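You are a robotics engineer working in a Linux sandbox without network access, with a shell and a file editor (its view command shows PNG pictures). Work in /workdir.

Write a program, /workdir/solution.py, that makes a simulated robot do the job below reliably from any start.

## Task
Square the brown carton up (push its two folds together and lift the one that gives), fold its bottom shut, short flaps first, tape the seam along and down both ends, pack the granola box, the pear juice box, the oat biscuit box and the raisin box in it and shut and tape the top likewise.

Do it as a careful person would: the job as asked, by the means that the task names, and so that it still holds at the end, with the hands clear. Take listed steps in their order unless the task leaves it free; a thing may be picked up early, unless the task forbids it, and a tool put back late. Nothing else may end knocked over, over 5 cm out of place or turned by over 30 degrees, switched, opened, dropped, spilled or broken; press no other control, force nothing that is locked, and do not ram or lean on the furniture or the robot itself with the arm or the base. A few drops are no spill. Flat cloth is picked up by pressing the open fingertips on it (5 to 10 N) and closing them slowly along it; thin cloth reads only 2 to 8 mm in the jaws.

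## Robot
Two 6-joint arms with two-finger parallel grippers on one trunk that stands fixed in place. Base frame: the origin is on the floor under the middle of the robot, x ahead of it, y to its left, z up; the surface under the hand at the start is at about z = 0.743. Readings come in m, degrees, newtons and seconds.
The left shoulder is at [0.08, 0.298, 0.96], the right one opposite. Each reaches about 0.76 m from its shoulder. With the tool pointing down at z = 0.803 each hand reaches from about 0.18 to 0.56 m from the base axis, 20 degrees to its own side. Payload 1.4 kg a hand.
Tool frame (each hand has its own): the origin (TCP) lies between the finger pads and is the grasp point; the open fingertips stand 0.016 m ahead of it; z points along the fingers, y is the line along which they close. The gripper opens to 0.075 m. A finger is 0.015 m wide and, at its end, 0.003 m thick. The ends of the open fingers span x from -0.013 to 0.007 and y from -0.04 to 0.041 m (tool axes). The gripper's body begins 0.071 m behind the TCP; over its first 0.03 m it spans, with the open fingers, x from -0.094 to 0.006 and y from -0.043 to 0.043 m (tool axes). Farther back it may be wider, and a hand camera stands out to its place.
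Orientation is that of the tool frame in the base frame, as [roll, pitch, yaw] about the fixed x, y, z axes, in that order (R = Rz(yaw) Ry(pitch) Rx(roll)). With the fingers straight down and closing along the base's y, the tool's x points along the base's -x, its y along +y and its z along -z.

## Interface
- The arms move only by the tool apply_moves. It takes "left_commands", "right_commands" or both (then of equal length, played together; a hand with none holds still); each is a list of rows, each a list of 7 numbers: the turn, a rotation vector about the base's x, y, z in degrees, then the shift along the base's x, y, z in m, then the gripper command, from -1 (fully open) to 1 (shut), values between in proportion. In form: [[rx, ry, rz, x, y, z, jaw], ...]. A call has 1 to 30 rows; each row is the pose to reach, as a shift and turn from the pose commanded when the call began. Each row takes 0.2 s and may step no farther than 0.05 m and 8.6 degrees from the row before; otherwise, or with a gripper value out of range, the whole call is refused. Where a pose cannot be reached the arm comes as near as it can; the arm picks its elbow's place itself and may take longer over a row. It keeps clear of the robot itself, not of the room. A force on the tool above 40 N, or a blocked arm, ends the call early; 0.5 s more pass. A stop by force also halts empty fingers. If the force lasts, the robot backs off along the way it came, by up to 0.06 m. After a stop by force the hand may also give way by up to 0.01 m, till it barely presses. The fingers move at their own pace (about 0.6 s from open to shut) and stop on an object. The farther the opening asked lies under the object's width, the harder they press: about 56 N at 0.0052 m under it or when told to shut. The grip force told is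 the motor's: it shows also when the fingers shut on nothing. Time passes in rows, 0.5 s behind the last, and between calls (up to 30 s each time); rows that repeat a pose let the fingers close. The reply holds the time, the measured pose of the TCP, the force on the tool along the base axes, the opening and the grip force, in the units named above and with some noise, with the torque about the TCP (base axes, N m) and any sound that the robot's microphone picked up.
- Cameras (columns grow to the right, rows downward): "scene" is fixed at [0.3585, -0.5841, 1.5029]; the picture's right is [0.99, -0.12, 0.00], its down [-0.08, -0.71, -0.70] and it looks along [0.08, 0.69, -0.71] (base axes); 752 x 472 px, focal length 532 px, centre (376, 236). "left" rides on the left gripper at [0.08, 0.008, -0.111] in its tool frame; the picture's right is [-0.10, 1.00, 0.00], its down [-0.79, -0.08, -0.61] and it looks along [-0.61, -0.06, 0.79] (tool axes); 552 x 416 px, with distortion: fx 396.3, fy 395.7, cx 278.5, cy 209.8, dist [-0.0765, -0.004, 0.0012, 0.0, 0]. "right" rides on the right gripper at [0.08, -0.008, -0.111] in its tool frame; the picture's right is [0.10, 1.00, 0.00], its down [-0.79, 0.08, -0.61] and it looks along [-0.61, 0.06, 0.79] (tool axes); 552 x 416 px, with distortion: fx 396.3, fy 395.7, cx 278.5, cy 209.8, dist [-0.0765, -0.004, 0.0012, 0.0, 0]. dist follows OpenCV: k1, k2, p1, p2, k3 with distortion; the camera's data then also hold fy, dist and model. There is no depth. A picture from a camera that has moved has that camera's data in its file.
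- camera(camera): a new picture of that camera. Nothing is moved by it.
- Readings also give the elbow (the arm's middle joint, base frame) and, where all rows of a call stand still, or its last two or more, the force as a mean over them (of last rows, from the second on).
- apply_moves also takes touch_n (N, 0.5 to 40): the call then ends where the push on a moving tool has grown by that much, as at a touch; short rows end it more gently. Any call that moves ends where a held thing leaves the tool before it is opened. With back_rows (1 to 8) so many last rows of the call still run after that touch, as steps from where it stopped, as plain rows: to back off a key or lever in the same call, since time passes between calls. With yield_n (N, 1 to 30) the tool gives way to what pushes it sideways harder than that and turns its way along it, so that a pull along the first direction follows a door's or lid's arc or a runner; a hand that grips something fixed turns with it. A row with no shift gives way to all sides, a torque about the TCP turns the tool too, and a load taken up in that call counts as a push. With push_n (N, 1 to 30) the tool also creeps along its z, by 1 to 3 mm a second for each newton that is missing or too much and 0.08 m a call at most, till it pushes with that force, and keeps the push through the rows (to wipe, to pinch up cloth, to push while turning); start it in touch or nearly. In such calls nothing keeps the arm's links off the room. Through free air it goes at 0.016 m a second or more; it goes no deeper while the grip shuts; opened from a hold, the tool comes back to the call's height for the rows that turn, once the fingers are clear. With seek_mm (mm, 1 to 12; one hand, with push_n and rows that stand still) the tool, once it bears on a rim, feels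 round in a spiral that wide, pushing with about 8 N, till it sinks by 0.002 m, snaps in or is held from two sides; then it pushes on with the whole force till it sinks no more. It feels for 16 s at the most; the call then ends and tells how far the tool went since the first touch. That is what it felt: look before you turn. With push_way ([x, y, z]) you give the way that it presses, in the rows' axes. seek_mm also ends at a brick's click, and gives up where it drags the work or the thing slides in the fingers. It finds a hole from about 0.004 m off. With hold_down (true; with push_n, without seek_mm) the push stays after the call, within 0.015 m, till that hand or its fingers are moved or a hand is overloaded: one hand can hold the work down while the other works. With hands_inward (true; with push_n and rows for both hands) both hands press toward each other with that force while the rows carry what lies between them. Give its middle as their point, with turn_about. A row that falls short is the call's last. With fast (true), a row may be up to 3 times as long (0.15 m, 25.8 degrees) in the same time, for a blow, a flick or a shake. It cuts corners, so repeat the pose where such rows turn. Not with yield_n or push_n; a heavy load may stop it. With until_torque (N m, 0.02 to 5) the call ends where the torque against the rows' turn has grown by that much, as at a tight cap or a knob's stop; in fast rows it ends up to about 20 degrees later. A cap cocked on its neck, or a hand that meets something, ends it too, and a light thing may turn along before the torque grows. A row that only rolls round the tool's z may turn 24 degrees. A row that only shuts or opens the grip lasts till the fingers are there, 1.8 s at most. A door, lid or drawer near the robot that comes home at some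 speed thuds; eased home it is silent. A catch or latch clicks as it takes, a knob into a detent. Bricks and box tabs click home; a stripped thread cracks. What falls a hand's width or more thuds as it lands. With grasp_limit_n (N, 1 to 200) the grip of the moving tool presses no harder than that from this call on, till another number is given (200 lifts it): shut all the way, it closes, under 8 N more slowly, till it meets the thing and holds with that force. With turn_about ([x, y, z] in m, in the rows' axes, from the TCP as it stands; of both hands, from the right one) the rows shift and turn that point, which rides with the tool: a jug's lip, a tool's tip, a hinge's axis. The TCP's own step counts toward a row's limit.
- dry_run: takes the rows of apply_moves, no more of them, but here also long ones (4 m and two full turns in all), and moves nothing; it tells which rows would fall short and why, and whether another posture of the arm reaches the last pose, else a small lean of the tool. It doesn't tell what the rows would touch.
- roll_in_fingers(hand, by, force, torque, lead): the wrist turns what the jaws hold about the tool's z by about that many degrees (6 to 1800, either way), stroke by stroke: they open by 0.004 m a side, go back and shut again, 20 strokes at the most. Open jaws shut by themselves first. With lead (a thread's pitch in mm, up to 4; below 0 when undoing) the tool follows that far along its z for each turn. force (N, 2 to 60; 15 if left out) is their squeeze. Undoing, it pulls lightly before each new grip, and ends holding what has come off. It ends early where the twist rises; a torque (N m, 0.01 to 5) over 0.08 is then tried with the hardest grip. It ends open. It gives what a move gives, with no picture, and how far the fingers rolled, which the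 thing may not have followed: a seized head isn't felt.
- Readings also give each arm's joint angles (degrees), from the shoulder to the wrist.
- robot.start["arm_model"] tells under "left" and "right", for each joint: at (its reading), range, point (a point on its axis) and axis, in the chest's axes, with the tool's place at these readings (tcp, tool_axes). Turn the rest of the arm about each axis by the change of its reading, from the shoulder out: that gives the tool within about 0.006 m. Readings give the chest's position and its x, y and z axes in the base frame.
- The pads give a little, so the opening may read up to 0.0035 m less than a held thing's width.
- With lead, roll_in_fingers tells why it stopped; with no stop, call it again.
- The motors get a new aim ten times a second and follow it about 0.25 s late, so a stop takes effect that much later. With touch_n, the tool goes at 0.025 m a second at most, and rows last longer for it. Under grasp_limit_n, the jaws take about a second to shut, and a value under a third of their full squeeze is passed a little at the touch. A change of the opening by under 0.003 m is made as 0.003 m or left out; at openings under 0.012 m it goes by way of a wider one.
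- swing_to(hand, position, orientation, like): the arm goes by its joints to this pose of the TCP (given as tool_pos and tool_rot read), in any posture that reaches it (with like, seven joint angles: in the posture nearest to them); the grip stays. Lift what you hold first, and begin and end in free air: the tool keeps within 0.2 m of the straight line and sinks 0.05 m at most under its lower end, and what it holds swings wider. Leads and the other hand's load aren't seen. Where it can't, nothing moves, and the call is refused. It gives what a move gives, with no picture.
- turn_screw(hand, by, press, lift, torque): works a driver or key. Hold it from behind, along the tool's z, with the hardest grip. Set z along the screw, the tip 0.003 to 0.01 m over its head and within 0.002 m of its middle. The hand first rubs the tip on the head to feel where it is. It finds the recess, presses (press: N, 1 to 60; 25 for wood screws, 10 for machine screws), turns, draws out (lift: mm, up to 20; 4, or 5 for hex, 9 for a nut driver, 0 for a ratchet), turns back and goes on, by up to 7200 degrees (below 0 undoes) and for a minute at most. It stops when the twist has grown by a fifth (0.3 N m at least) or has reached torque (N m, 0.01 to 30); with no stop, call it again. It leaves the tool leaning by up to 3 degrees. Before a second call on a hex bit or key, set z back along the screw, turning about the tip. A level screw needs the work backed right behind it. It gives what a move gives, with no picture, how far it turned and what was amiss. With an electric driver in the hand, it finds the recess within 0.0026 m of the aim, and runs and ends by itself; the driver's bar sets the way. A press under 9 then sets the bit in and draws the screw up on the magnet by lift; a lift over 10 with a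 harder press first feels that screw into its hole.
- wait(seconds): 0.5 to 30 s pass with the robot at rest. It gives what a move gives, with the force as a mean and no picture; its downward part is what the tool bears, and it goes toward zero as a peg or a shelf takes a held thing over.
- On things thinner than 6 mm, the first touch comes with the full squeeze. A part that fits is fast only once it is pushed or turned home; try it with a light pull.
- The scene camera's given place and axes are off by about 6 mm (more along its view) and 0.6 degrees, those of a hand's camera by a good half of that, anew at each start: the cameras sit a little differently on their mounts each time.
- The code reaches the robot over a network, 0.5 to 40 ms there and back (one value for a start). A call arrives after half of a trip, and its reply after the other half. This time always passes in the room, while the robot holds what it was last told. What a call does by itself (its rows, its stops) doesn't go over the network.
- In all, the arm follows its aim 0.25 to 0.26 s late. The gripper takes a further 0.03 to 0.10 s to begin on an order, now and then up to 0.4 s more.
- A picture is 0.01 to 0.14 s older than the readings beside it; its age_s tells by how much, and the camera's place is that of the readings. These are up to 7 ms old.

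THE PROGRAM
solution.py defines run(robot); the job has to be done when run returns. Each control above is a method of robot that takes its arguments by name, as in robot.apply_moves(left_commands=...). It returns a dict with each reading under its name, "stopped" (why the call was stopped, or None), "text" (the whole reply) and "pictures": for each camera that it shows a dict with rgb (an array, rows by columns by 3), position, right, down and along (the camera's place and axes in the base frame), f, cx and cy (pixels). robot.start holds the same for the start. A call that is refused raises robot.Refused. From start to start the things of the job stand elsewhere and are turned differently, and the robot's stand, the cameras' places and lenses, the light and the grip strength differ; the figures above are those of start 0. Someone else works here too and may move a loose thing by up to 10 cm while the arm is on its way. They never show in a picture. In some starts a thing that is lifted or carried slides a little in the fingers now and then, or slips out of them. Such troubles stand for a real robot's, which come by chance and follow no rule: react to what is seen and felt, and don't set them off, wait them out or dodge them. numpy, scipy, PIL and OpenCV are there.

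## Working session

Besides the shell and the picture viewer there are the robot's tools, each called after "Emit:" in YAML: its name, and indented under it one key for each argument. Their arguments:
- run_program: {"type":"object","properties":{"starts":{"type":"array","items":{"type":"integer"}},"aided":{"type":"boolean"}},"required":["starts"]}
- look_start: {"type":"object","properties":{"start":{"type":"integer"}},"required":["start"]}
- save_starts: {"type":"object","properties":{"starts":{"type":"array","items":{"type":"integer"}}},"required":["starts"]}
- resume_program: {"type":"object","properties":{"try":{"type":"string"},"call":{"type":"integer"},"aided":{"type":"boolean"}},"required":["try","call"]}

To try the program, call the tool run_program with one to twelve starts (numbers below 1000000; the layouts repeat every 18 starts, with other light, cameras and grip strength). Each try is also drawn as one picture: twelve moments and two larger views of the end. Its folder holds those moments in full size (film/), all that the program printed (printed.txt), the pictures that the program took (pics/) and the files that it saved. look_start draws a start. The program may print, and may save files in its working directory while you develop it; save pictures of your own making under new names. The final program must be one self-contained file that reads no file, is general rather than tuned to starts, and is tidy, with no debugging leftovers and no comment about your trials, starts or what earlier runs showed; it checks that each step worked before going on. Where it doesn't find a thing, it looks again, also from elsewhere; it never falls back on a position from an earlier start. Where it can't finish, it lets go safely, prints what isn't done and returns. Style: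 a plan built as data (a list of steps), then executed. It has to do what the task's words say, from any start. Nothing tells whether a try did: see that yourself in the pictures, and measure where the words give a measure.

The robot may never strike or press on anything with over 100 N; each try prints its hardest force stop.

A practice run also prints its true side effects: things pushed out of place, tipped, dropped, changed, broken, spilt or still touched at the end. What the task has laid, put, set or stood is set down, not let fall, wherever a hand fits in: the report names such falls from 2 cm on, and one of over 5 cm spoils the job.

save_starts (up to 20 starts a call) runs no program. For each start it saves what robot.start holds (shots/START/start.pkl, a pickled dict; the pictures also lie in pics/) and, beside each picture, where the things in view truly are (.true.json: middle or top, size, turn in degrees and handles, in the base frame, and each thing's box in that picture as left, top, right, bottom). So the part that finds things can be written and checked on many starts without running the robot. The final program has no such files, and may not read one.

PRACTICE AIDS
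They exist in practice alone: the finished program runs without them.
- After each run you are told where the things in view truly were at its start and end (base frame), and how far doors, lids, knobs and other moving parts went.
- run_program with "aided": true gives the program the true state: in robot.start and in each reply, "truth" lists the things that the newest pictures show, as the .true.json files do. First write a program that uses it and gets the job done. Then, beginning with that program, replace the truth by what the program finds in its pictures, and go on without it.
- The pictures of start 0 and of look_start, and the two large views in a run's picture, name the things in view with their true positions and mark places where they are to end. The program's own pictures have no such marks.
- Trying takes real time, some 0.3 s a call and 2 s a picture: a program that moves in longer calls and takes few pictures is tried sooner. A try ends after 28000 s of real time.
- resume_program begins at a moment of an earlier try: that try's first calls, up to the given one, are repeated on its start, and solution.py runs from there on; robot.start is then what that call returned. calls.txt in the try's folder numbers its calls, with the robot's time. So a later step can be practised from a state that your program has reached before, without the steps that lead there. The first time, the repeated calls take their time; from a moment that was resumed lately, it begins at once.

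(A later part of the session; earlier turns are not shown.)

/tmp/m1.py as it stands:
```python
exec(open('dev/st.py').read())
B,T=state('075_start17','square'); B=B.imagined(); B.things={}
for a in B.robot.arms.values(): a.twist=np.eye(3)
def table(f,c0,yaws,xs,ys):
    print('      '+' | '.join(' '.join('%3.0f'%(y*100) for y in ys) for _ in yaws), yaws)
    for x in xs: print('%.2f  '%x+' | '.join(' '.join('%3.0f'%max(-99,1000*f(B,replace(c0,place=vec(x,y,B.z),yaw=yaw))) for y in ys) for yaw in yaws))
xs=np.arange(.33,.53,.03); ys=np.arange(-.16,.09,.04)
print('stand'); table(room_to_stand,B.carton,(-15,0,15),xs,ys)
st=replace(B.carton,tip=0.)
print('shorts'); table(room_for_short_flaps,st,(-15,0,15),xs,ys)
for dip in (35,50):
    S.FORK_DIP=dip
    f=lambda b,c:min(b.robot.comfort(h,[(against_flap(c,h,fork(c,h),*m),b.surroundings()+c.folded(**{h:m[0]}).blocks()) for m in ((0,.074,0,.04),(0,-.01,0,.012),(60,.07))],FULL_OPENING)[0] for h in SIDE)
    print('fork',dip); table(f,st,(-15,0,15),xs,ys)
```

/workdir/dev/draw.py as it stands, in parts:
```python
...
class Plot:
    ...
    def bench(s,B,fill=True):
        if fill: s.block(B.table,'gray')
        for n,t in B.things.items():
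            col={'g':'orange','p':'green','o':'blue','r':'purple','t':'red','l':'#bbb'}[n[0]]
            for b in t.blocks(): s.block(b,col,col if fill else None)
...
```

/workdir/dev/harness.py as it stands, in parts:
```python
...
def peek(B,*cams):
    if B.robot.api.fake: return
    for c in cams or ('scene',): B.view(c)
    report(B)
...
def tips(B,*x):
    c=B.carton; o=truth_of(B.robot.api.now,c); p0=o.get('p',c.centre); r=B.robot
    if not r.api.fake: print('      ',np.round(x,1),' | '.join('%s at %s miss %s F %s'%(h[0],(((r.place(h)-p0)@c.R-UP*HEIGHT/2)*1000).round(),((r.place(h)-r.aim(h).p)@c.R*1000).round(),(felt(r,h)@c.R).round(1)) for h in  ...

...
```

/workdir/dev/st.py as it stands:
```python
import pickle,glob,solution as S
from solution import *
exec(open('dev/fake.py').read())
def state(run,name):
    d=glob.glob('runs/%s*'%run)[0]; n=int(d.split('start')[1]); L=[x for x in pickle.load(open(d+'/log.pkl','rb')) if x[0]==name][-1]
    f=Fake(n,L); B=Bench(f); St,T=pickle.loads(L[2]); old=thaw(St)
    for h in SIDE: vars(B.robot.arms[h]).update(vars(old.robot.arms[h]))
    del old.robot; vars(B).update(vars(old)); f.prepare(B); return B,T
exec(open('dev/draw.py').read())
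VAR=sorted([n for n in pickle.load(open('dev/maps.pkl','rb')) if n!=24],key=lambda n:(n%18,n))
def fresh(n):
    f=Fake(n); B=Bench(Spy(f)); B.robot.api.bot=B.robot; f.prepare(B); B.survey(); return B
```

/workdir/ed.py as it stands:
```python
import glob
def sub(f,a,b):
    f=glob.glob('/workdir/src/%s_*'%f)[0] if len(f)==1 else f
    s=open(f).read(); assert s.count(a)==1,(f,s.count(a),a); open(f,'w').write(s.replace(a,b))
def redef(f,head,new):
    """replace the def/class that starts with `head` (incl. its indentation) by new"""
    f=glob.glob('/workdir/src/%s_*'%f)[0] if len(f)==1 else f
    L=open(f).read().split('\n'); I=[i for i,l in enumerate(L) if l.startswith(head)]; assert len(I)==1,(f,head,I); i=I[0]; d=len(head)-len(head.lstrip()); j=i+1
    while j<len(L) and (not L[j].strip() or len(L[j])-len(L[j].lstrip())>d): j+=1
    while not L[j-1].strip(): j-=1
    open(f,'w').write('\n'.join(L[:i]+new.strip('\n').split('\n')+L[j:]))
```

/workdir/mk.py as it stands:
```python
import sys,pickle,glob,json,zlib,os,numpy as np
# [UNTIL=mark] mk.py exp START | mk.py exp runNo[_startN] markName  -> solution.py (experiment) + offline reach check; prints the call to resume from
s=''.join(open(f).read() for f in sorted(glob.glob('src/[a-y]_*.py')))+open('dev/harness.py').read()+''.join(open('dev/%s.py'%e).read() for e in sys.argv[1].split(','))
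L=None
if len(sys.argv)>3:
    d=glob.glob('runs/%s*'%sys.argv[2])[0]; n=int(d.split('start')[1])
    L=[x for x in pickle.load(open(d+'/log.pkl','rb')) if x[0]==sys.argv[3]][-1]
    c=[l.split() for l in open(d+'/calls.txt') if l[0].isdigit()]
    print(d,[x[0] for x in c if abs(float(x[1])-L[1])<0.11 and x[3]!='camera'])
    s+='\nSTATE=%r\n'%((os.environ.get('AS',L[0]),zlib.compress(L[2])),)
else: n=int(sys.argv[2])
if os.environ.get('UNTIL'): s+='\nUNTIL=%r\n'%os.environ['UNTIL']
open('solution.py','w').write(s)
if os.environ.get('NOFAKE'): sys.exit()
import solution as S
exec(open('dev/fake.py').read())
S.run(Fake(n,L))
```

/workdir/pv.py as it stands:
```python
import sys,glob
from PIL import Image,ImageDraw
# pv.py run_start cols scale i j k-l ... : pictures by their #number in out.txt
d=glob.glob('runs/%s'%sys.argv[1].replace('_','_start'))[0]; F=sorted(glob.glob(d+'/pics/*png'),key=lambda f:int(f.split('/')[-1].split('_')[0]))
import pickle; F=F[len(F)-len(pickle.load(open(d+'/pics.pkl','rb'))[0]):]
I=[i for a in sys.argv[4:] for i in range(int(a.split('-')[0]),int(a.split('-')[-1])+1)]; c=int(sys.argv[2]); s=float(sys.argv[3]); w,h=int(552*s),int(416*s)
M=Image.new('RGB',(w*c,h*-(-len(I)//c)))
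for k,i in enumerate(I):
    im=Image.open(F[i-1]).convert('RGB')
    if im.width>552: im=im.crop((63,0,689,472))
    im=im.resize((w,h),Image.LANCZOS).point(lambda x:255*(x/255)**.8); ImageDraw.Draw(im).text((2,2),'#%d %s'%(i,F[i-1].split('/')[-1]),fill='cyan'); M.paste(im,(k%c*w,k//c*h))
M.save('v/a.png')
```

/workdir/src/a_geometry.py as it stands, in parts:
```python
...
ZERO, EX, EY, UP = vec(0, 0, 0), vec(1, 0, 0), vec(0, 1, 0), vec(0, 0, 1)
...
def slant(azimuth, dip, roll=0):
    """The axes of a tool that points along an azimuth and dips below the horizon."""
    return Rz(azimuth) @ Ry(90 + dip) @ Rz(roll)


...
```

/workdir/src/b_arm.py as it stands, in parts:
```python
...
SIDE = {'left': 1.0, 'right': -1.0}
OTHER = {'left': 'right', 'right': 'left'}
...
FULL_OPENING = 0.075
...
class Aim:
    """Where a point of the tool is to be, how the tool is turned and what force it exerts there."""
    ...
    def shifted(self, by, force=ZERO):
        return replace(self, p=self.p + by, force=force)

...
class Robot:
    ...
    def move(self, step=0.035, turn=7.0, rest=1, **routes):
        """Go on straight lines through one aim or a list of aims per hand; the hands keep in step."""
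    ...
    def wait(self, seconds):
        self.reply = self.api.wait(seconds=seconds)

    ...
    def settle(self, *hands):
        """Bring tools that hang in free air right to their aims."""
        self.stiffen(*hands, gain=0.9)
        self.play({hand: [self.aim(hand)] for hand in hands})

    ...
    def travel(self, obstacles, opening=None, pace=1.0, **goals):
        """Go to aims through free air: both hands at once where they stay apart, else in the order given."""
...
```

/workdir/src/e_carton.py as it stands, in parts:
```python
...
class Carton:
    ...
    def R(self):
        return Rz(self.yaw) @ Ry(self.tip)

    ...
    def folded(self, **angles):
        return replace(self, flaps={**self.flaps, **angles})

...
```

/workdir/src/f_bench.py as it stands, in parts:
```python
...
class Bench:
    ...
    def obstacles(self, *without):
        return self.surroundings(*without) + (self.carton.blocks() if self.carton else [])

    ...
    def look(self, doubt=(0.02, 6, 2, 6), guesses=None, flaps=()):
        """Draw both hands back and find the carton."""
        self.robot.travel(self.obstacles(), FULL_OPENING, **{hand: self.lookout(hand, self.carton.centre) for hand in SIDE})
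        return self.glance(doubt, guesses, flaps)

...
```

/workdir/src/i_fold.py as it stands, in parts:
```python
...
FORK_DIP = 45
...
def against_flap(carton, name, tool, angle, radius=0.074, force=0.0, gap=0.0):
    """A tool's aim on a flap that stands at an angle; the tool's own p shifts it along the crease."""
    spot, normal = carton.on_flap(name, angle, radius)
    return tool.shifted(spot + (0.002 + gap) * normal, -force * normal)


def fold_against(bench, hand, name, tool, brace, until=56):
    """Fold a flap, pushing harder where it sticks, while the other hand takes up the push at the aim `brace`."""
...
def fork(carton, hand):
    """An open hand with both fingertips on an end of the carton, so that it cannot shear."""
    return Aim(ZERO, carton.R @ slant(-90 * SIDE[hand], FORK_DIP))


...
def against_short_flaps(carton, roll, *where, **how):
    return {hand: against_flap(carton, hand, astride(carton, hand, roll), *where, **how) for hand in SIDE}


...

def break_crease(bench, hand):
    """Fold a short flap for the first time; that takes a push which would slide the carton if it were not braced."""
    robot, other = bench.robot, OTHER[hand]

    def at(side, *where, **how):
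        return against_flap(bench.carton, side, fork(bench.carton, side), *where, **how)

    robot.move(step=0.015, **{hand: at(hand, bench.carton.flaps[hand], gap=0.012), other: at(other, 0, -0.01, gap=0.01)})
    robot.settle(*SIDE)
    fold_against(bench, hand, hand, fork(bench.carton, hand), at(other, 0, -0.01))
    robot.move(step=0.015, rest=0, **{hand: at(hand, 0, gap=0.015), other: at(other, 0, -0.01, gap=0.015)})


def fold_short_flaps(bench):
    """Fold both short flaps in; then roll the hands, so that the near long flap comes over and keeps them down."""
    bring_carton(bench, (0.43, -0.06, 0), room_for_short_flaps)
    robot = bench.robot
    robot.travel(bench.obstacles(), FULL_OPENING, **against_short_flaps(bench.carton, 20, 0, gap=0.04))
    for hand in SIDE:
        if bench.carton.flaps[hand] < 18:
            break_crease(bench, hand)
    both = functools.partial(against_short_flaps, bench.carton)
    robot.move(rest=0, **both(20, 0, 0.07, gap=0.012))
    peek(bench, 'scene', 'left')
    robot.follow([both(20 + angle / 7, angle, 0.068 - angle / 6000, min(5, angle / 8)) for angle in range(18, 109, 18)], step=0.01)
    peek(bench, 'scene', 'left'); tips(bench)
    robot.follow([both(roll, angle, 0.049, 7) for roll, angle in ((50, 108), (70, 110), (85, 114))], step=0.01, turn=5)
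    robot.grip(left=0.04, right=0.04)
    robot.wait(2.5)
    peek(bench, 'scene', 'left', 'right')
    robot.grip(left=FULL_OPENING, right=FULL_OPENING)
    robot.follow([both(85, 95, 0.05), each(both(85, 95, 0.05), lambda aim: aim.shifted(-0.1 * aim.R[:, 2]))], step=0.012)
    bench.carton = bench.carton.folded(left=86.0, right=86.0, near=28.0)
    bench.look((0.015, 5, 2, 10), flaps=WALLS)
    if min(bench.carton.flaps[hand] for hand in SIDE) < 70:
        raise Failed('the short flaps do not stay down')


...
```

```bash
cd /workdir && cat > /tmp/e1.py <<'EOF'
exec(open('ed.py').read())
redef('i','def break_crease','''def break_creases(bench):
    """Fold each short flap for the first time; that takes a push which would slide the carton if it were not braced."""
    robot = bench.robot

    def at(side, *where, **how):
        return against_flap(bench.carton, side, fork(bench.carton, side), *where, **how)

    bench.carton = replace(bench.carton, skew=0.0)
    robot.travel(bench.obstacles(), FULL_OPENING, **{hand: at(hand, 0, gap=0.03) for hand in SIDE})
    for hand, other in OTHER.items():
        robot.move(step=0.015, **{hand: at(hand, 0, gap=0.014), other: at(other, 0, -0.01, gap=0.012)})
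        robot.settle(*SIDE)
        fold_against(bench, hand, hand, fork(bench.carton, hand), at(other, 0, -0.01))
        robot.move(step=0.015, rest=0, **{hand: [at(hand, 35, gap=0.012), at(hand, 0, gap=0.02)], other: at(other, 0, -0.01, gap=0.02)})
    bench.carton = bench.carton.folded(left=30.0, right=30.0)
    bench.look((0.015, 5, 4, 8), flaps=SIDE)
''')
sub('i','''    robot = bench.robot
    robot.travel(bench.obstacles(), FULL_OPENING, **against_short_flaps(bench.carton, 20, 0, gap=0.04))
    for hand in SIDE:
        if bench.carton.flaps[hand] < 18:
            break_crease(bench, hand)
''','''    robot = bench.robot
    if min(bench.carton.flaps[hand] for hand in SIDE) < 18:
        break_creases(bench)
    robot.travel(bench.obstacles(), FULL_OPENING, **against_short_flaps(bench.carton, 20, 0, gap=0.04))
''')
EOF
python3 /tmp/e1.py && UNTIL=flip python3 mk.py p 075_start17 stand
```

```text
runs/075_start17 ['82']
kinematics ok, cpu 6
```

Emit:
resume_program:
  try: "075_start17"
  call: 82
  aided: true

```text
start 17: the program ran to its end; ended at 255 s after 96 calls; force stops 0; side effects: none; picture: runs/076_start17/film.png
truly, at the start (base frame, m): brown carton middle [0.449, -0.088, 0.733], turned -69.0 degrees; granola box middle [0.242, 0.072, 0.75], turned -106.0 degrees; brown carton inside top [0.408, -0.104, 0.82], turned -69.0 degrees; pear juice box middle [0.348, 0.309, 0.75], turned -173.0 degrees; oat biscuit box middle [0.485, 0.124, 0.747], turned 19.0 degrees; raisin box middle [0.484, 0.244, 0.744], turned -112.0 degrees; brown carton left bottom flap middle [0.353, -0.087, 0.74], turned to 0.0 degrees (shut 90.0, open 0.0); brown carton front bottom flap middle [0.362, -0.122, 0.733], turned to 0.0 degrees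 (shut 90.0, open 0.0); brown carton left wall middle [0.437, -0.055, 0.74], turned to 2.0 degrees (shut 90.0, open 0.0); brown carton back bottom flap middle [0.423, -0.28, 0.743], turned to 0.0 degrees (shut 90.0, open 0.0); brown carton left top flap middle [0.521, -0.023, 0.74], turned to 0.0 degrees (shut 90.0, open 0.0); brown carton front top flap middle [0.537, -0.054, 0.733], turned to 0.0 degrees (shut 90.0, open 0.0); brown carton back wall middle [0.511, -0.246, 0.743], turned to 178.0 degrees (shut 90.0, open 0.0); brown carton right bottom flap middle [0.439, -0.311, 0.736], turned to -0.0 degrees (shut 90.0, open 0.0); brown carton right wall middle [0.523, -0.279, 0.736], turned to 2.0 degrees (shut 90.0, open 0.0); brown carton back top flap middle [0.598, -0.212, 0.743], turned to 0.0 degrees (shut 90.0, open 0.0)
truly, at the end (base frame, m): brown carton middle [0.333, 0.033, 0.9], turned -36.0 degrees; granola box middle [0.241, 0.072, 0.75], turned -106.0 degrees; raisin box middle [0.543, 0.231, 0.744], turned -114.0 degrees; brown carton left bottom flap middle [0.327, 0.156, 0.957], turned to 59.1 degrees (shut 90.0, open 0.0); brown carton front bottom flap middle [0.345, 0.042, 0.992], turned to 0.0 degrees (shut 90.0, open 0.0); brown carton left wall middle [0.289, 0.172, 0.891], turned to 87.4 degrees (shut 90.0, open 0.0); brown carton back bottom flap middle [0.453, 0.177, 0.964], turned to -1.3 degrees (shut 90.0, open 0.0); brown carton left top flap middle [0.278, 0.162, 0.802], turned to 1.2 degrees (shut 90.0, open 0.0); brown carton back wall middle [0.44, 0.167, 0.871], turned to 92.6 degrees (shut 90.0, open 0.0); brown carton right bottom flap middle [0.493, 0.039, 0.969], turned to 5.9 degrees (shut 90.0, open 0.0); brown carton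 front top flap middle [0.321, 0.022, 0.807], turned to -0.7 degrees (shut 90.0, open 0.0); brown carton right wall middle [0.485, 0.027, 0.88], turned to 87.4 degrees (shut 90.0, open 0.0); brown carton right top flap middle [0.473, 0.018, 0.791], turned to -0.0 degrees (shut 90.0, open 0.0)
truly, parts that move: brown carton left bottom flap turns from 90 (shut) to 0 (open) degrees: 0 at the start, 0 to 98.4 on the way, 59.1 at the end; brown carton front bottom flap turns from 90 (shut) to 0 (open) degrees: 0 at the start, -11.5 to 2.4 on the way, 0 at the end; brown carton left wall turns from 90 (shut) to 0 (open) degrees: 2 at the start, 2 to 135 on the way, 87.4 at the end; brown carton back bottom flap turns from 90 (shut) to 0 (open) degrees: 0 at the start, -9.4 to 8.1 on the way, -1.3 at the end; brown carton left top flap turns from 90 (shut) to 0 (open) degrees: 0 at the start, 0 to 1.2 on the way, 1.2 at the end; brown carton front top flap turns from 90 (shut) to 0 (open) degrees: 0 at the start, -2.3 to 1.4 on the way, -0.7 at the end; brown carton back wall turns from 90 (shut) to 0 (open) degrees: 178 at the start, 45 to 178 on the way, 92.6 at the end; brown carton right bottom flap turns from 90 (shut) to 0 (open) degrees: -0 at the start, -0 to 18.1 on the way, 5.9 at the end
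```

```bash
cd /workdir && cut -c1-200 runs/076_start17/out.txt | head -70
```

```text
  > choose_station (0.42 -0.04 4) -> (0.42 -0.04 4) spare 0.049
   peek#2 t=164 | err [ 1.  0. -2.] 0 wall 90.4 lb=10
       [13.9  4.  68. ] l at [ -1. 111.  65.] miss [-2. -4.  2.] F [ 0.8 -5.  -2.9] | r at [  -0. -121.  -14.] miss [-1.  5.  1.] F [ 0.4  5.4 -2. ]
   peek#4 t=165 | err [ 1.  0. -2.] 0 wall 90.4 lb=16
       [20.5  4.4 72.7] l at [  0. 106.  55.] miss [-1.  5. -3.] F [ 0.9 -7.2 -5.9] | r at [   0. -121.  -15.] miss [-1.  5.  1.] F [ 0.1  4.4 -1.8]
   peek#6 t=166 | err [ 1.  0. -2.] 0 wall 90.4 lb=24
       [27.7  4.6 77.4] l at [-1. 98. 51.] miss [-1.  7. -7.] F [ 0.9 -6.9 -4.9] | r at [   0. -121.  -15.] miss [-1.  4.  1.] F [ 0.   4.4 -1.6]
   peek#8 t=168 | err [ 1.  0. -2.] 0 wall 90.3 lb=34
       [37.1  4.2 80. ] l at [-1. 88. 47.] miss [-2.  9. -9.] F [ 0.7 -6.4 -4.4] | r at [   0. -121.  -15.] miss [-1.  4.  1.] F [ 0.   4.3 -1.7]
   peek#10 t=169 | err [ 1.  0. -2.] 0 wall 90.4 lb=47
       [48.3  4.  80. ] l at [-1. 78. 38.] miss [ -2.  11. -10.] F [ 0.4 -6.5 -5.8] | r at [   0. -122.  -15.] miss [-0.  4.  0.] F [-0.   3.5 -1.6]
   peek#12 t=170 | err [-0.  0. -2.] 0 wall 90.4 lb=65
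       [60.6  4.  80. ] l at [-1. 70. 27.] miss [-1. 13. -8.] F [ 0.5 -6.6 -6.7] | r at [  -1. -122.  -15.] miss [-1.  4.  0.] F [ 0.1  2.9 -1.8]
   peek#14 t=177 | err [-10.  -2.  -2.] -5 wall 84.4 lb=31 rb=10
       [15.2  4.  67.7] l at [ -9. 122. -14.] miss [ 1. -3.  2.] F [ 0.7 -5.7 -3.3] | r at [ -11. -109.   65.] miss [-1.  5.  2.] F [ 0.2  4.2 -1.8]
   peek#16 t=178 | err [-23.  -6.  -3.] -12 wall 77.9 fb=-5 lb=31 rb=12
       [22.6  4.1 71.7] l at [-21. 120. -16.] miss [ 2. -2.  1.] F [ 0.5 -5.  -2.8] | r at [ -23. -104.   54.] miss [ 0. -2. -2.] F [-0.   5.4 -4.6]
   peek#18 t=180 | err [-21. -10.  -2.] -15 wall 75.2 fb=-7 lb=31 rb=12
       [26.3  5.2 76.8] l at [-18. 119. -17.] miss [ 3.  1. -2.] F [ 0.2 -4.9 -1.5] | r at [ -18. -103.   52.] miss [ 3. -8. -4.] F [-0.   6.6 -4.9]
   peek#20 t=181 | err [-17. -13.  -2.] -19 wall 71.2 bb=-2 fb=-9 lb=31 rb=14
       [31.9  5.8 80. ] l at [-15. 116. -17.] miss [ 3.  2. -2.] F [ 0.2 -5.6 -1.4] | r at [-12. -99.  51.] miss [  6. -11.  -6.] F [-0.6  7.4 -5. ]
   peek#22 t=182 | err [-18. -14.  -2.] -20 wall 69.8 bb=-3 fb=-10 lb=31 rb=14
       [35.6  6.9 80. ] l at [-16. 115. -18.] miss [ 2.  2. -2.] F [ 0.3 -5.7 -1.3] | r at [ -9. -96.  48.] miss [ 10. -16.  -6.] F [-0.5  9.2 -7.5]
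   peek#24 t=183 | err [-17. -14.  -2.] -21 wall 69.3 bb=-4 fb=-10 lb=31 rb=16
       [38.8  8.1 80. ] l at [-16. 114. -18.] miss [ 2.  2. -2.] F [ 0.3 -6.2 -1.4] | r at [ -7. -95.  44.] miss [ 11. -19.  -6.] F [-0.3 10.3 -8.9]
   peek#26 t=184 | err [-17. -15.  -2.] -21 wall 68.8 bb=-4 fb=-11 lb=31 rb=17
       [42.7  9.1 80. ] l at [-16. 114. -18.] miss [ 2.  2. -2.] F [ 0.3 -6.5 -1.1] | r at [ -5. -94.  39.] miss [ 13. -21.  -7.] F [ -0.5  11.1 -10.6]
   peek#28 t=185 | err [-17. -15.  -2.] -22 wall 68.5 bb=-5 fb=-11 lb=31 rb=18
       [47.  10.1 80. ] l at [-16. 113. -18.] miss [ 2.  2. -2.] F [ 0.3 -6.5 -1. ] | r at [ -3. -95.  33.] miss [ 15. -25.  -9.] F [ -0.7  11.8 -11.8]
   peek#30 t=186 | err [-17. -15.  -2.] -22 wall 68.1 bb=-5 fb=-11 lb=31 rb=18
       [53.1 10.5 80. ] l at [-17. 114. -18.] miss [ 1.  2. -2.] F [ 0.4 -6.4 -1.2] | r at [ -2. -96.  25.] miss [ 16. -29. -12.] F [ -0.9  12.1 -12.5]
   peek#32 t=188 | err [-15. -18.  -2.] -22 wall 67.0 bb=-6 fb=-12 lb=31 rb=9
       [74.1  7.3 80. ] l at [-17. 113. -19.] miss [-2.  4. -3.] F [ 0.7 -5.9 -1. ] | r at [  -1. -102.    4.] miss [ 15. -38. -24.] F [ -1.   12.8 -14.2]
   see#35 t=195 [ 0.421 -0.007] yaw 20 skew -11 n-2 f-2 l30 r7 sup 0.53/155 | err [-2.  3. -2.] 0 wall 78.4 fb=-4 lb=29 rb=6
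   peek#37 t=200 | err [-4.  2. -2.] 2 wall 80.2 fb=-3 lb=29 rb=6
   peek#39 t=204 | err [-19. -35.  -2.] -16 wall 90.3 bt=2 fb=2 ft=-2 lb=90 rb=6
       [] l at [-64.  42.   4.] miss [ 8. -5. 21.] F [  6.1 -11.1 -15.1] | r at [ -34. -136.  -26.] miss [ 19. -35.  -9.] F [-2.   4.7 -2.9]
   peek#42 t=212 | err [-78. -89. -21.] -37 wall 87.7 bt=8 fb=2 lb=98 rb=6
   peek#45 t=223 | err [  34. -107.  -20.] -34 wall 87.4 lb=59 rb=6
fold the short bottom flaps: the carton does not look as expected
   peek#48 t=233 | err [  34. -107.  -20.] -34 wall 87.4 lb=59 rb=6
recover: the carton does not look as expected
   peek#51 t=244 | err [  34. -107.  -20.] -34 wall 87.4 lb=59 rb=6
recover: the carton does not look as expected
   peek#54 t=254 | err [  34. -107.  -20.] -34 wall 87.4 lb=59 rb=6
recover: the carton does not look as expected
GAVE UP (Failed) at shorts
== mark end 254.4 cpu 18
```

```bash
cd /workdir && python3 pv.py 076_17 4 0.6 11-18
```

```text
(no output)
```

View /workdir/v/a.png

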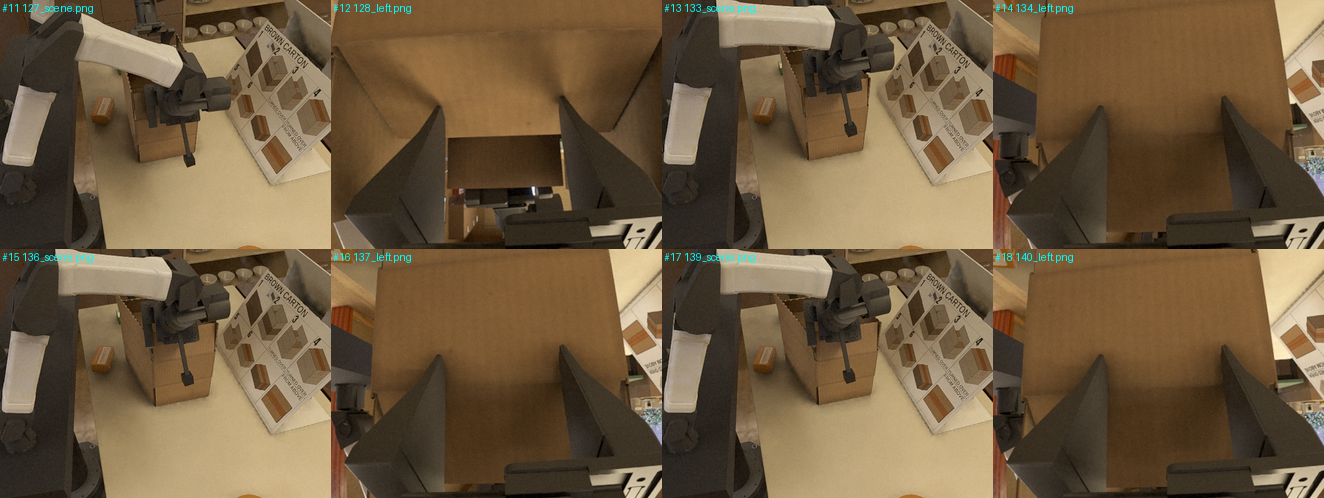

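```bash
cd /workdir
python3 - <<'EOF'
exec(open('ed.py').read())
sub('i','slant(-90 * SIDE[hand], FORK_DIP))','slant(-90 * SIDE[hand], FORK_DIP, 180))')
s=open('/tmp/m1.py').read().replace("print('stand'); table(room_to_stand,B.carton,(-15,0,15),xs,ys)","").replace("print('shorts'); table(room_for_short_flaps,st,(-15,0,15),xs,ys)","").replace('(35,50)','(45,60,75)')
open('/tmp/m1.py','w').write(s)
EOF
NOFAKE=1 python3 mk.py p 0 && python3 /tmp/m1.py
```

```text
fork 45
      -16 -12  -8  -4   0   4   8 | -16 -12  -8  -4   0   4   8 | -16 -12  -8  -4   0   4   8 (-15, 0, 15)
0.33   -3   9  10 -16 -38 -55 -68 | -47 -36 -23  -8  11  -8 -24 | -86 -78 -68 -55 -38 -16  10
0.36    3  15  11 -13 -33 -49 -62 | -41 -30 -18  -2  15  -3 -18 | -80 -72 -61 -49 -32 -13  11
0.39    8  20  11 -10 -28 -44 -56 | -35 -25 -12   2  19   2 -13 | -75 -66 -56 -43 -28 -10  11
0.42   13  14   5  -8 -25 -39 -51 | -30 -20  -8   6  22   6  -8 | -80 -68 -51 -39 -24  -8   5
0.45   -6  -9 -16 -27 -42 -61 -67 | -27 -15  -4   9  24   9  -4 | -76 -72 -67 -61 -43 -27 -17
0.48  -30 -26 -35 -43 -51 -58 -64 | -42 -21  -5  10  23  10  -5 | -78 -69 -64 -58 -51 -43 -35
0.51  -64 -59 -58 -59 -64 -71 -81 | -61 -44 -19  -2  13  -2 -19 | -99 -94 -82 -72 -64 -60 -58
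fork 60
      -16 -12  -8  -4   0   4   8 | -16 -12  -8  -4   0   4   8 | -16 -12  -8  -4   0   4   8 (-15, 0, 15)
0.33   -2   7   1 -20 -38 -53 -65 | -42 -33 -22  -9   6  -9 -22 | -82 -74 -65 -52 -38 -20   1
0.36    3  12   3 -16 -32 -46 -58 | -36 -27 -16  -4  10  -4 -16 | -76 -68 -58 -46 -32 -15   3
0.39    8  17   5 -12 -27 -41 -52 | -31 -22 -11   1  14   1 -11 | -70 -62 -52 -40 -27 -12   5
0.42    0   2   0  -9 -23 -36 -47 | -26 -17  -7   5  17   5  -7 | -65 -56 -47 -36 -23  -9  -0
0.45  -23 -29 -33 -29 -34 -51 -55 | -21 -12  -3   8  20   8  -3 | -62 -59 -55 -51 -35 -30 -35
0.48  -48 -38 -33 -38 -43 -48 -52 | -27 -13  -2   8  16   8  -1 | -62 -56 -52 -48 -43 -38 -33
0.51  -80 -71 -64 -61 -61 -65 -71 | -51 -34 -17  -5   3  -5 -16 | -94 -81 -72 -65 -62 -62 -65
fork 75
      -16 -12  -8  -4   0   4   8 | -16 -12  -8  -4   0   4   8 | -16 -12  -8  -4   0   4   8 (-15, 0, 15)
0.33   -7   1 -12 -29 -44 -56 -67 | -44 -36 -27 -16  -4 -16 -27 | -83 -75 -67 -56 -44 -29 -12
0.36   -1   6  -8 -24 -37 -50 -60 | -38 -30 -21 -10   1 -11 -21 | -76 -68 -60 -49 -37 -23  -8
0.39   -6   1  -5 -19 -32 -44 -54 | -32 -24 -16  -6   6  -6 -16 | -70 -62 -54 -43 -32 -19  -5
0.42  -31 -20 -11 -15 -28 -39 -48 | -27 -20 -11  -1   9  -1 -11 | -65 -57 -48 -38 -27 -15 -12
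0.45  -47 -33 -36 -40 -36 -35 -44 | -23 -15  -7   3  13   2  -7 | -60 -52 -48 -37 -39 -40 -36
0.48  -74 -54 -43 -37 -40 -43 -45 | -31 -12  -4   1   3   1  -3 | -55 -47 -45 -42 -40 -37 -44
0.51  -99 -85 -74 -66 -62 -60 -62 | -58 -36 -26 -16 -14 -15 -30 | -76 -68 -63 -61 -62 -67 -75
```

```bash
cd /workdir && cat > dev/x1.py <<'EOF'
def main(B,done):
    r=B.robot
    for dip,roll,op in ((45,180,.075),(45,0,.075),(45,90,0),(70,90,0),(45,45,0),(30,0,0)):
        c=B.carton
        at=lambda h,up=0,**k:(lambda a:a.shifted(up*UP,a.force))(against_flap(c,h,Aim(ZERO,c.R@slant(-90*SIDE[h],dip,-roll*SIDE[h])),0,-.02,**k))
        try:
            r.travel(B.obstacles(),op,**{h:at(h,gap=.03) for h in SIDE})
            r.move(step=.015,**{h:at(h,gap=.008) for h in SIDE}); r.settle(*SIDE)
            r.move(step=.005,**{h:at(h,force=5) for h in SIDE}); print(dip,roll,op); peek(B); tips(B)
            r.move(step=.008,**{h:at(h,.02,force=5) for h in SIDE}); peek(B); tips(B)
            r.move(step=.008,**{h:at(h,force=5) for h in SIDE})
            r.move(step=.015,**{h:at(h,gap=.03) for h in SIDE}); B.look((.02,6,6,6))
        except Failed as e: print(e)
EOF
python3 mk.py x1 075_start17 stand
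```

```text
runs/075_start17 ['82']
kinematics ok, cpu 4
```

Emit:
resume_program:
  try: "075_start17"
  call: 82
  aided: true

```text
start 17: the program ran to its end; ended at 218 s after 41 calls; force stops 0; side effects: none; picture: runs/077_start17/film.png
truly, at the start (base frame, m): brown carton middle [0.449, -0.088, 0.733], turned -69.0 degrees; granola box middle [0.242, 0.072, 0.75], turned -106.0 degrees; brown carton inside top [0.408, -0.104, 0.82], turned -69.0 degrees; pear juice box middle [0.348, 0.309, 0.75], turned -173.0 degrees; oat biscuit box middle [0.485, 0.124, 0.747], turned 19.0 degrees; raisin box middle [0.484, 0.244, 0.744], turned -112.0 degrees; brown carton left bottom flap middle [0.353, -0.087, 0.74], turned to 0.0 degrees (shut 90.0, open 0.0); brown carton front bottom flap middle [0.362, -0.122, 0.733], turned to 0.0 degrees (shut 90.0, open 0.0); brown carton left wall middle [0.437, -0.055, 0.74], turned to 2.0 degrees (shut 90.0, open 0.0); brown carton back bottom flap middle [0.423, -0.28, 0.743], turned to 0.0 degrees (shut 90.0, open 0.0); brown carton left top flap middle [0.521, -0.023, 0.74], turned to 0.0 degrees (shut 90.0, open 0.0); brown carton front top flap middle [0.537, -0.054, 0.733], turned to 0.0 degrees (shut 90.0, open 0.0); brown carton back wall middle [0.511, -0.246, 0.743], turned to 178.0 degrees (shut 90.0, open 0.0); brown carton right bottom flap middle [0.439, -0.311, 0.736], turned to -0.0 degrees (shut 90.0, open 0.0); brown carton right wall middle [0.523, -0.279, 0.736], turned to 2.0 degrees (shut 90.0, open 0.0); brown carton back top flap middle [0.598, -0.212, 0.743], turned to 0.0 degrees (shut 90.0, open 0.0)
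truly, at the end (base frame, m): brown carton middle [0.379, -0.061, 0.868], turned -54.0 degrees; granola box middle [0.242, 0.072, 0.75], turned -106.0 degrees; pear juice box middle [0.348, 0.309, 0.75], turned -173.0 degrees; oat biscuit box middle [0.497, 0.374, 0.747], turned 9.0 degrees; raisin box middle [0.543, 0.231, 0.744], turned -114.0 degrees; brown carton left bottom flap middle [0.385, 0.075, 0.958], turned to 1.3 degrees (shut 90.0, open 0.0); brown carton front bottom flap middle [0.379, -0.061, 0.962], turned to 0.3 degrees (shut 90.0, open 0.0); brown carton left wall middle [0.385, 0.076, 0.868], turned to 80.2 degrees (shut 90.0, open 0.0); brown carton right bottom flap middle [0.528, -0.119, 0.958], turned to 1.4 degrees (shut 90.0, open 0.0); brown carton back bottom flap middle [0.534, 0.017, 0.962], turned to 0.7 degrees (shut 90.0, open 0.0); brown carton left top flap middle [0.385, 0.076, 0.778], turned to 0.0 degrees (shut 90.0, open 0.0); brown carton front top flap middle [0.38, -0.061, 0.774], turned to 0.6 degrees (shut 90.0, open 0.0); brown carton right wall middle [0.529, -0.12, 0.868], turned to 80.2 degrees (shut 90.0, open 0.0); brown carton back wall middle [0.534, 0.017, 0.868], turned to 99.8 degrees (shut 90.0, open 0.0); brown carton right top flap middle [0.529, -0.12, 0.778], turned to -0.0 degrees (shut 90.0, open 0.0)
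truly, parts that move: brown carton left bottom flap turns from 90 (shut) to 0 (open) degrees: 0 at the start, 0 to 8.7 on the way, 1.3 at the end; brown carton front bottom flap turns from 90 (shut) to 0 (open) degrees: 0 at the start, 0 to 0.3 on the way, 0.3 at the end; brown carton left wall turns from 90 (shut) to 0 (open) degrees: 2 at the start, 2 to 90.5 on the way, 80.2 at the end; brown carton back bottom flap turns from 90 (shut) to 0 (open) degrees: 0 at the start, 0 to 0.7 on the way, 0.7 at the end; brown carton left top flap turns from 90 (shut) to 0 (open) degrees: 0 at the start, 0 to 0 on the way, 0 at the end; brown carton front top flap turns from 90 (shut) to 0 (open) degrees: 0 at the start, 0 to 1.5 on the way, 0.6 at the end; brown carton back wall turns from 90 (shut) to 0 (open) degrees: 178 at the start, 89.5 to 178 on the way, 99.8 at the end; brown carton right bottom flap turns from 90 (shut) to 0 (open) degrees: -0 at the start, -0 to 5.5 on the way, 1.4 at the end
```

```bash
cd /workdir && cut -c1-200 runs/077_start17/out.txt | head -70
```

```text
45 180 0.075
   peek#1 t=167 | err [ 0.  1. -2.] 0 wall 90.2 
       [] l at [ -3. 129. -27.] miss [-3.  2. -2.] F [ 1.7 -8.9 -2.9] | r at [   0. -126.  -26.] miss [ 0. -1.  0.] F [ 1.1  7.7 -1.4]
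   peek#2 t=168 | err [-1.  1. -3.] -0 wall 90.2 
       [] l at [ -2. 128. -10.] miss [-1.  1. -4.] F [ 0.6 -6.7 -1.4] | r at [   0. -126.   -6.] miss [ 1. -1.  0.] F [-0.3  6.7 -0.3]
   see#5 t=181 [ 0.414 -0.033] yaw 6 skew -0 n2 f0 l-2 r2 sup 0.54/158 | err [-1.  3. -2.] 1 wall 90.1 
45 0 0.075
   peek#6 t=189 | err [-1. -1. -3.] 0 wall 90.4 lb=9 rb=5
       [] l at [ -1. 122. -25.] miss [ 0. -3.  1.] F [ 0.7 -6.1 -2.6] | r at [  -3. -121.  -26.] miss [-2.  6.  0.] F [ 0.4  5.5 -1.5]
   peek#7 t=191 | err [-26.  -3.  -2.] -13 wall 77.4 lb=2
       [] l at [-25. 121.  -4.] miss [ 0. -5.  1.] F [-0.4 -3.4  0.5] | r at [ -27. -119.   -3.] miss [-1.  7.  3.] F [-0.6  4.   0.7]
   see#10 t=198 [ 0.456 -0.026] yaw 30 skew -25 n3 f-0 l1 r3 sup 0.54/155 | err [-2.  2. -2.] 0 wall 64.2 
the right hand cannot reach [ 0.52  -0.166  0.893]
70 90 0
   peek#11 t=209 | err [-4. -2. -3.] -4 wall 82.5 lb=5 rb=6
       [] l at [ -9. 122. -27.] miss [-6. -4. -0.] F [-1.  -4.6 -1.2] | r at [   3. -117.  -28.] miss [ 8.  8. -1.] F [ 1.5  4.1 -0.5]
   peek#12 t=210 | err [ -1.  -3. -20.] -5 wall 81.2 lb=6 rb=5
       [] l at [-10. 122. -26.] miss [-9. -1. -3.] F [-0.7 -2.2  2.6] | r at [   4. -118.  -28.] miss [ 7.  9. -5.] F [0.2 3.  2.3]
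   see#15 t=218 [ 0.456 -0.02 ] yaw 37 skew -10 n2 f-0 l2 r3 sup 0.56/161 | err [-1.  2. -2.] 0 wall 80.2 
the right hand cannot reach [ 0.545 -0.148  0.893]
the right hand cannot reach [ 0.545 -0.148  0.893]
== mark end 217.7 cpu 5
```

```bash
cd /workdir && cat > dev/x1.py <<'EOF'
def main(B,done):
    r=B.robot
    for dip,roll,op in ((45,90,0),(45,75,0),(45,105,0),(45,60,0),(45,120,0),(45,45,0),(45,135,0),(45,30,0)):
        c=B.carton
        at=lambda h,up=0,**k:(lambda a:a.shifted(up*UP,a.force))(against_flap(c,h,Aim(ZERO,c.R@slant(-90*SIDE[h],dip,-roll*SIDE[h])),0,-.03,**k))
        try:
            r.travel(B.obstacles(),op,**{h:at(h,gap=.03) for h in SIDE})
            r.move(step=.015,**{h:at(h,gap=.008) for h in SIDE}); r.settle(*SIDE)
            r.move(step=.005,**{h:at(h,force=5) for h in SIDE}); print(dip,roll,op,at('right').R.T@c.R[:,1])
            r.move(step=.008,**{h:at(h,.025,force=5) for h in SIDE}); peek(B); r.wait(2); peek(B); tips(B)
            r.move(step=.008,**{h:at(h,force=5) for h in SIDE})
            r.move(step=.015,**{h:at(h,gap=.03) for h in SIDE}); B.look((.02,6,6,6))
        except Failed as e: print(e)
EOF
python3 mk.py x1 075_start17 stand
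```

```text
runs/075_start17 ['82']
kinematics ok, cpu 6
```

Emit:
resume_program:
  try: "075_start17"
  call: 82
  aided: true

```text
start 17: the program ran to its end; ended at 259 s after 70 calls; force stops 0; side effects: none; picture: runs/078_start17/film.png
truly, at the start (base frame, m): brown carton middle [0.449, -0.088, 0.733], turned -69.0 degrees; granola box middle [0.242, 0.072, 0.75], turned -106.0 degrees; brown carton inside top [0.408, -0.104, 0.82], turned -69.0 degrees; pear juice box middle [0.348, 0.309, 0.75], turned -173.0 degrees; oat biscuit box middle [0.485, 0.124, 0.747], turned 19.0 degrees; raisin box middle [0.484, 0.244, 0.744], turned -112.0 degrees; brown carton left bottom flap middle [0.353, -0.087, 0.74], turned to 0.0 degrees (shut 90.0, open 0.0); brown carton front bottom flap middle [0.362, -0.122, 0.733], turned to 0.0 degrees (shut 90.0, open 0.0); brown carton left wall middle [0.437, -0.055, 0.74], turned to 2.0 degrees (shut 90.0, open 0.0); brown carton back bottom flap middle [0.423, -0.28, 0.743], turned to 0.0 degrees (shut 90.0, open 0.0); brown carton left top flap middle [0.521, -0.023, 0.74], turned to 0.0 degrees (shut 90.0, open 0.0); brown carton front top flap middle [0.537, -0.054, 0.733], turned to 0.0 degrees (shut 90.0, open 0.0); brown carton back wall middle [0.511, -0.246, 0.743], turned to 178.0 degrees (shut 90.0, open 0.0); brown carton right bottom flap middle [0.439, -0.311, 0.736], turned to -0.0 degrees (shut 90.0, open 0.0); brown carton right wall middle [0.523, -0.279, 0.736], turned to 2.0 degrees (shut 90.0, open 0.0); brown carton back top flap middle [0.598, -0.212, 0.743], turned to 0.0 degrees (shut 90.0, open 0.0)
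truly, at the end (base frame, m): brown carton middle [0.334, -0.055, 0.868], turned -45.0 degrees; granola box middle [0.237, 0.072, 0.75], turned -109.0 degrees; pear juice box middle [0.348, 0.309, 0.75], turned -173.0 degrees; oat biscuit box middle [0.497, 0.374, 0.747], turned 9.0 degrees; raisin box middle [0.543, 0.231, 0.744], turned -114.0 degrees; brown carton left bottom flap middle [0.332, 0.059, 0.958], turned to 0.0 degrees (shut 90.0, open 0.0); brown carton front bottom flap middle [0.334, -0.055, 0.962], turned to 0.3 degrees (shut 90.0, open 0.0); brown carton left wall middle [0.332, 0.059, 0.868], turned to 63.1 degrees (shut 90.0, open 0.0); brown carton right bottom flap middle [0.501, -0.116, 0.958], turned to -0.0 degrees (shut 90.0, open 0.0); brown carton back bottom flap middle [0.498, -0.001, 0.962], turned to 0.7 degrees (shut 90.0, open 0.0); brown carton left top flap middle [0.332, 0.059, 0.778], turned to 0.0 degrees (shut 90.0, open 0.0); brown carton right wall middle [0.501, -0.115, 0.868], turned to 63.1 degrees (shut 90.0, open 0.0); brown carton front top flap middle [0.334, -0.055, 0.774], turned to 0.1 degrees (shut 90.0, open 0.0); brown carton back wall middle [0.499, -0.001, 0.868], turned to 116.9 degrees (shut 90.0, open 0.0); brown carton right top flap middle [0.501, -0.116, 0.778], turned to -0.0 degrees (shut 90.0, open 0.0)
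truly, parts that move: brown carton left bottom flap turns from 90 (shut) to 0 (open) degrees: 0 at the start, 0 to 0 on the way, 0 at the end; brown carton front bottom flap turns from 90 (shut) to 0 (open) degrees: 0 at the start, 0 to 0.3 on the way, 0.3 at the end; brown carton left wall turns from 90 (shut) to 0 (open) degrees: 2 at the start, 2 to 90.5 on the way, 63.1 at the end; brown carton back bottom flap turns from 90 (shut) to 0 (open) degrees: 0 at the start, 0 to 0.7 on the way, 0.7 at the end; brown carton left top flap turns from 90 (shut) to 0 (open) degrees: 0 at the start, 0 to 0 on the way, 0 at the end; brown carton front top flap turns from 90 (shut) to 0 (open) degrees: 0 at the start, -0.1 to 1.4 on the way, 0.1 at the end; brown carton back wall turns from 90 (shut) to 0 (open) degrees: 178 at the start, 89.5 to 178 on the way, 116.9 at the end; brown carton right bottom flap turns from 90 (shut) to 0 (open) degrees: -0 at the start, -0 to -0 on the way, -0 at the end
```

```bash
cd /workdir && cut -c1-150 runs/078_start17/out.txt | grep -v see# | head -70
```

```text
45 90 0 [0.    0.707 0.707]
   peek#1 t=164 | err [  6.   0. -22.] 0 wall 89.8 
   peek#2 t=167 | err [  6.   0. -22.] 0 wall 89.8 
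       [] l at [  4. 123. -32.] miss [-1. -2. -2.] F [-0.1 -4.5 -0.4] | r at [   4. -121.  -29.] miss [-2.  5.  1.] F [-0.3  4.5  0.5]
45 75 0 [-0.183  0.683  0.707]
   peek#6 t=185 | err [ -2.  -1. -22.] -1 wall 89.1 
   peek#7 t=188 | err [ -2.  -1. -22.] -1 wall 89.1 
       [] l at [ -5. 123. -34.] miss [-2. -1. -3.] F [-0.1 -4.9 -1. ] | r at [  -4. -121.  -28.] miss [-1.  6.  2.] F [-0.5  4.8  0.3]
45 105 0 [0.183 0.683 0.707]
   peek#11 t=207 | err [  3.   1. -22.] 0 wall 90.4 
   peek#12 t=210 | err [  3.   1. -22.] 0 wall 90.4 
       [] l at [  1. 125. -35.] miss [-2. -1. -4.] F [-0.2 -4.5 -0.2] | r at [   3. -122.  -30.] miss [-1.  3.  0.] F [-0.6  4.7  0.4]
45 60 0 [-0.354  0.612  0.707]
   peek#16 t=227 | err [-25.  -2.  -2.] -16 wall 67.5 
   peek#17 t=229 | err [-25.  -2.  -2.] -16 wall 67.5 
       [] l at [-24. 118.  -7.] miss [ 1. -9.  4.] F [-0.4 -1.9  1.3] | r at [ -30. -110.   -4.] miss [-4. 15.  7.] F [-0.4  1.8  0.8]
45 120 0 [0.354 0.612 0.707]
   peek#21 t=248 | err [15.  3. -2.] -19 wall 63.3 
   peek#22 t=251 | err [15.  3. -2.] -19 wall 63.3 
       [] l at [  8. 115.  -8.] miss [-9. -6.  3.] F [-0.9 -1.1  0.2] | r at [  26. -117.   -6.] miss [12. 12.  4.] F [-1.5  0.1  3. ]
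the right hand cannot reach [ 0.514 -0.145  0.883]
the right hand cannot reach [ 0.514 -0.145  0.883]
the right hand cannot reach [ 0.514 -0.145  0.883]
== mark end 259.1 cpu 6
```

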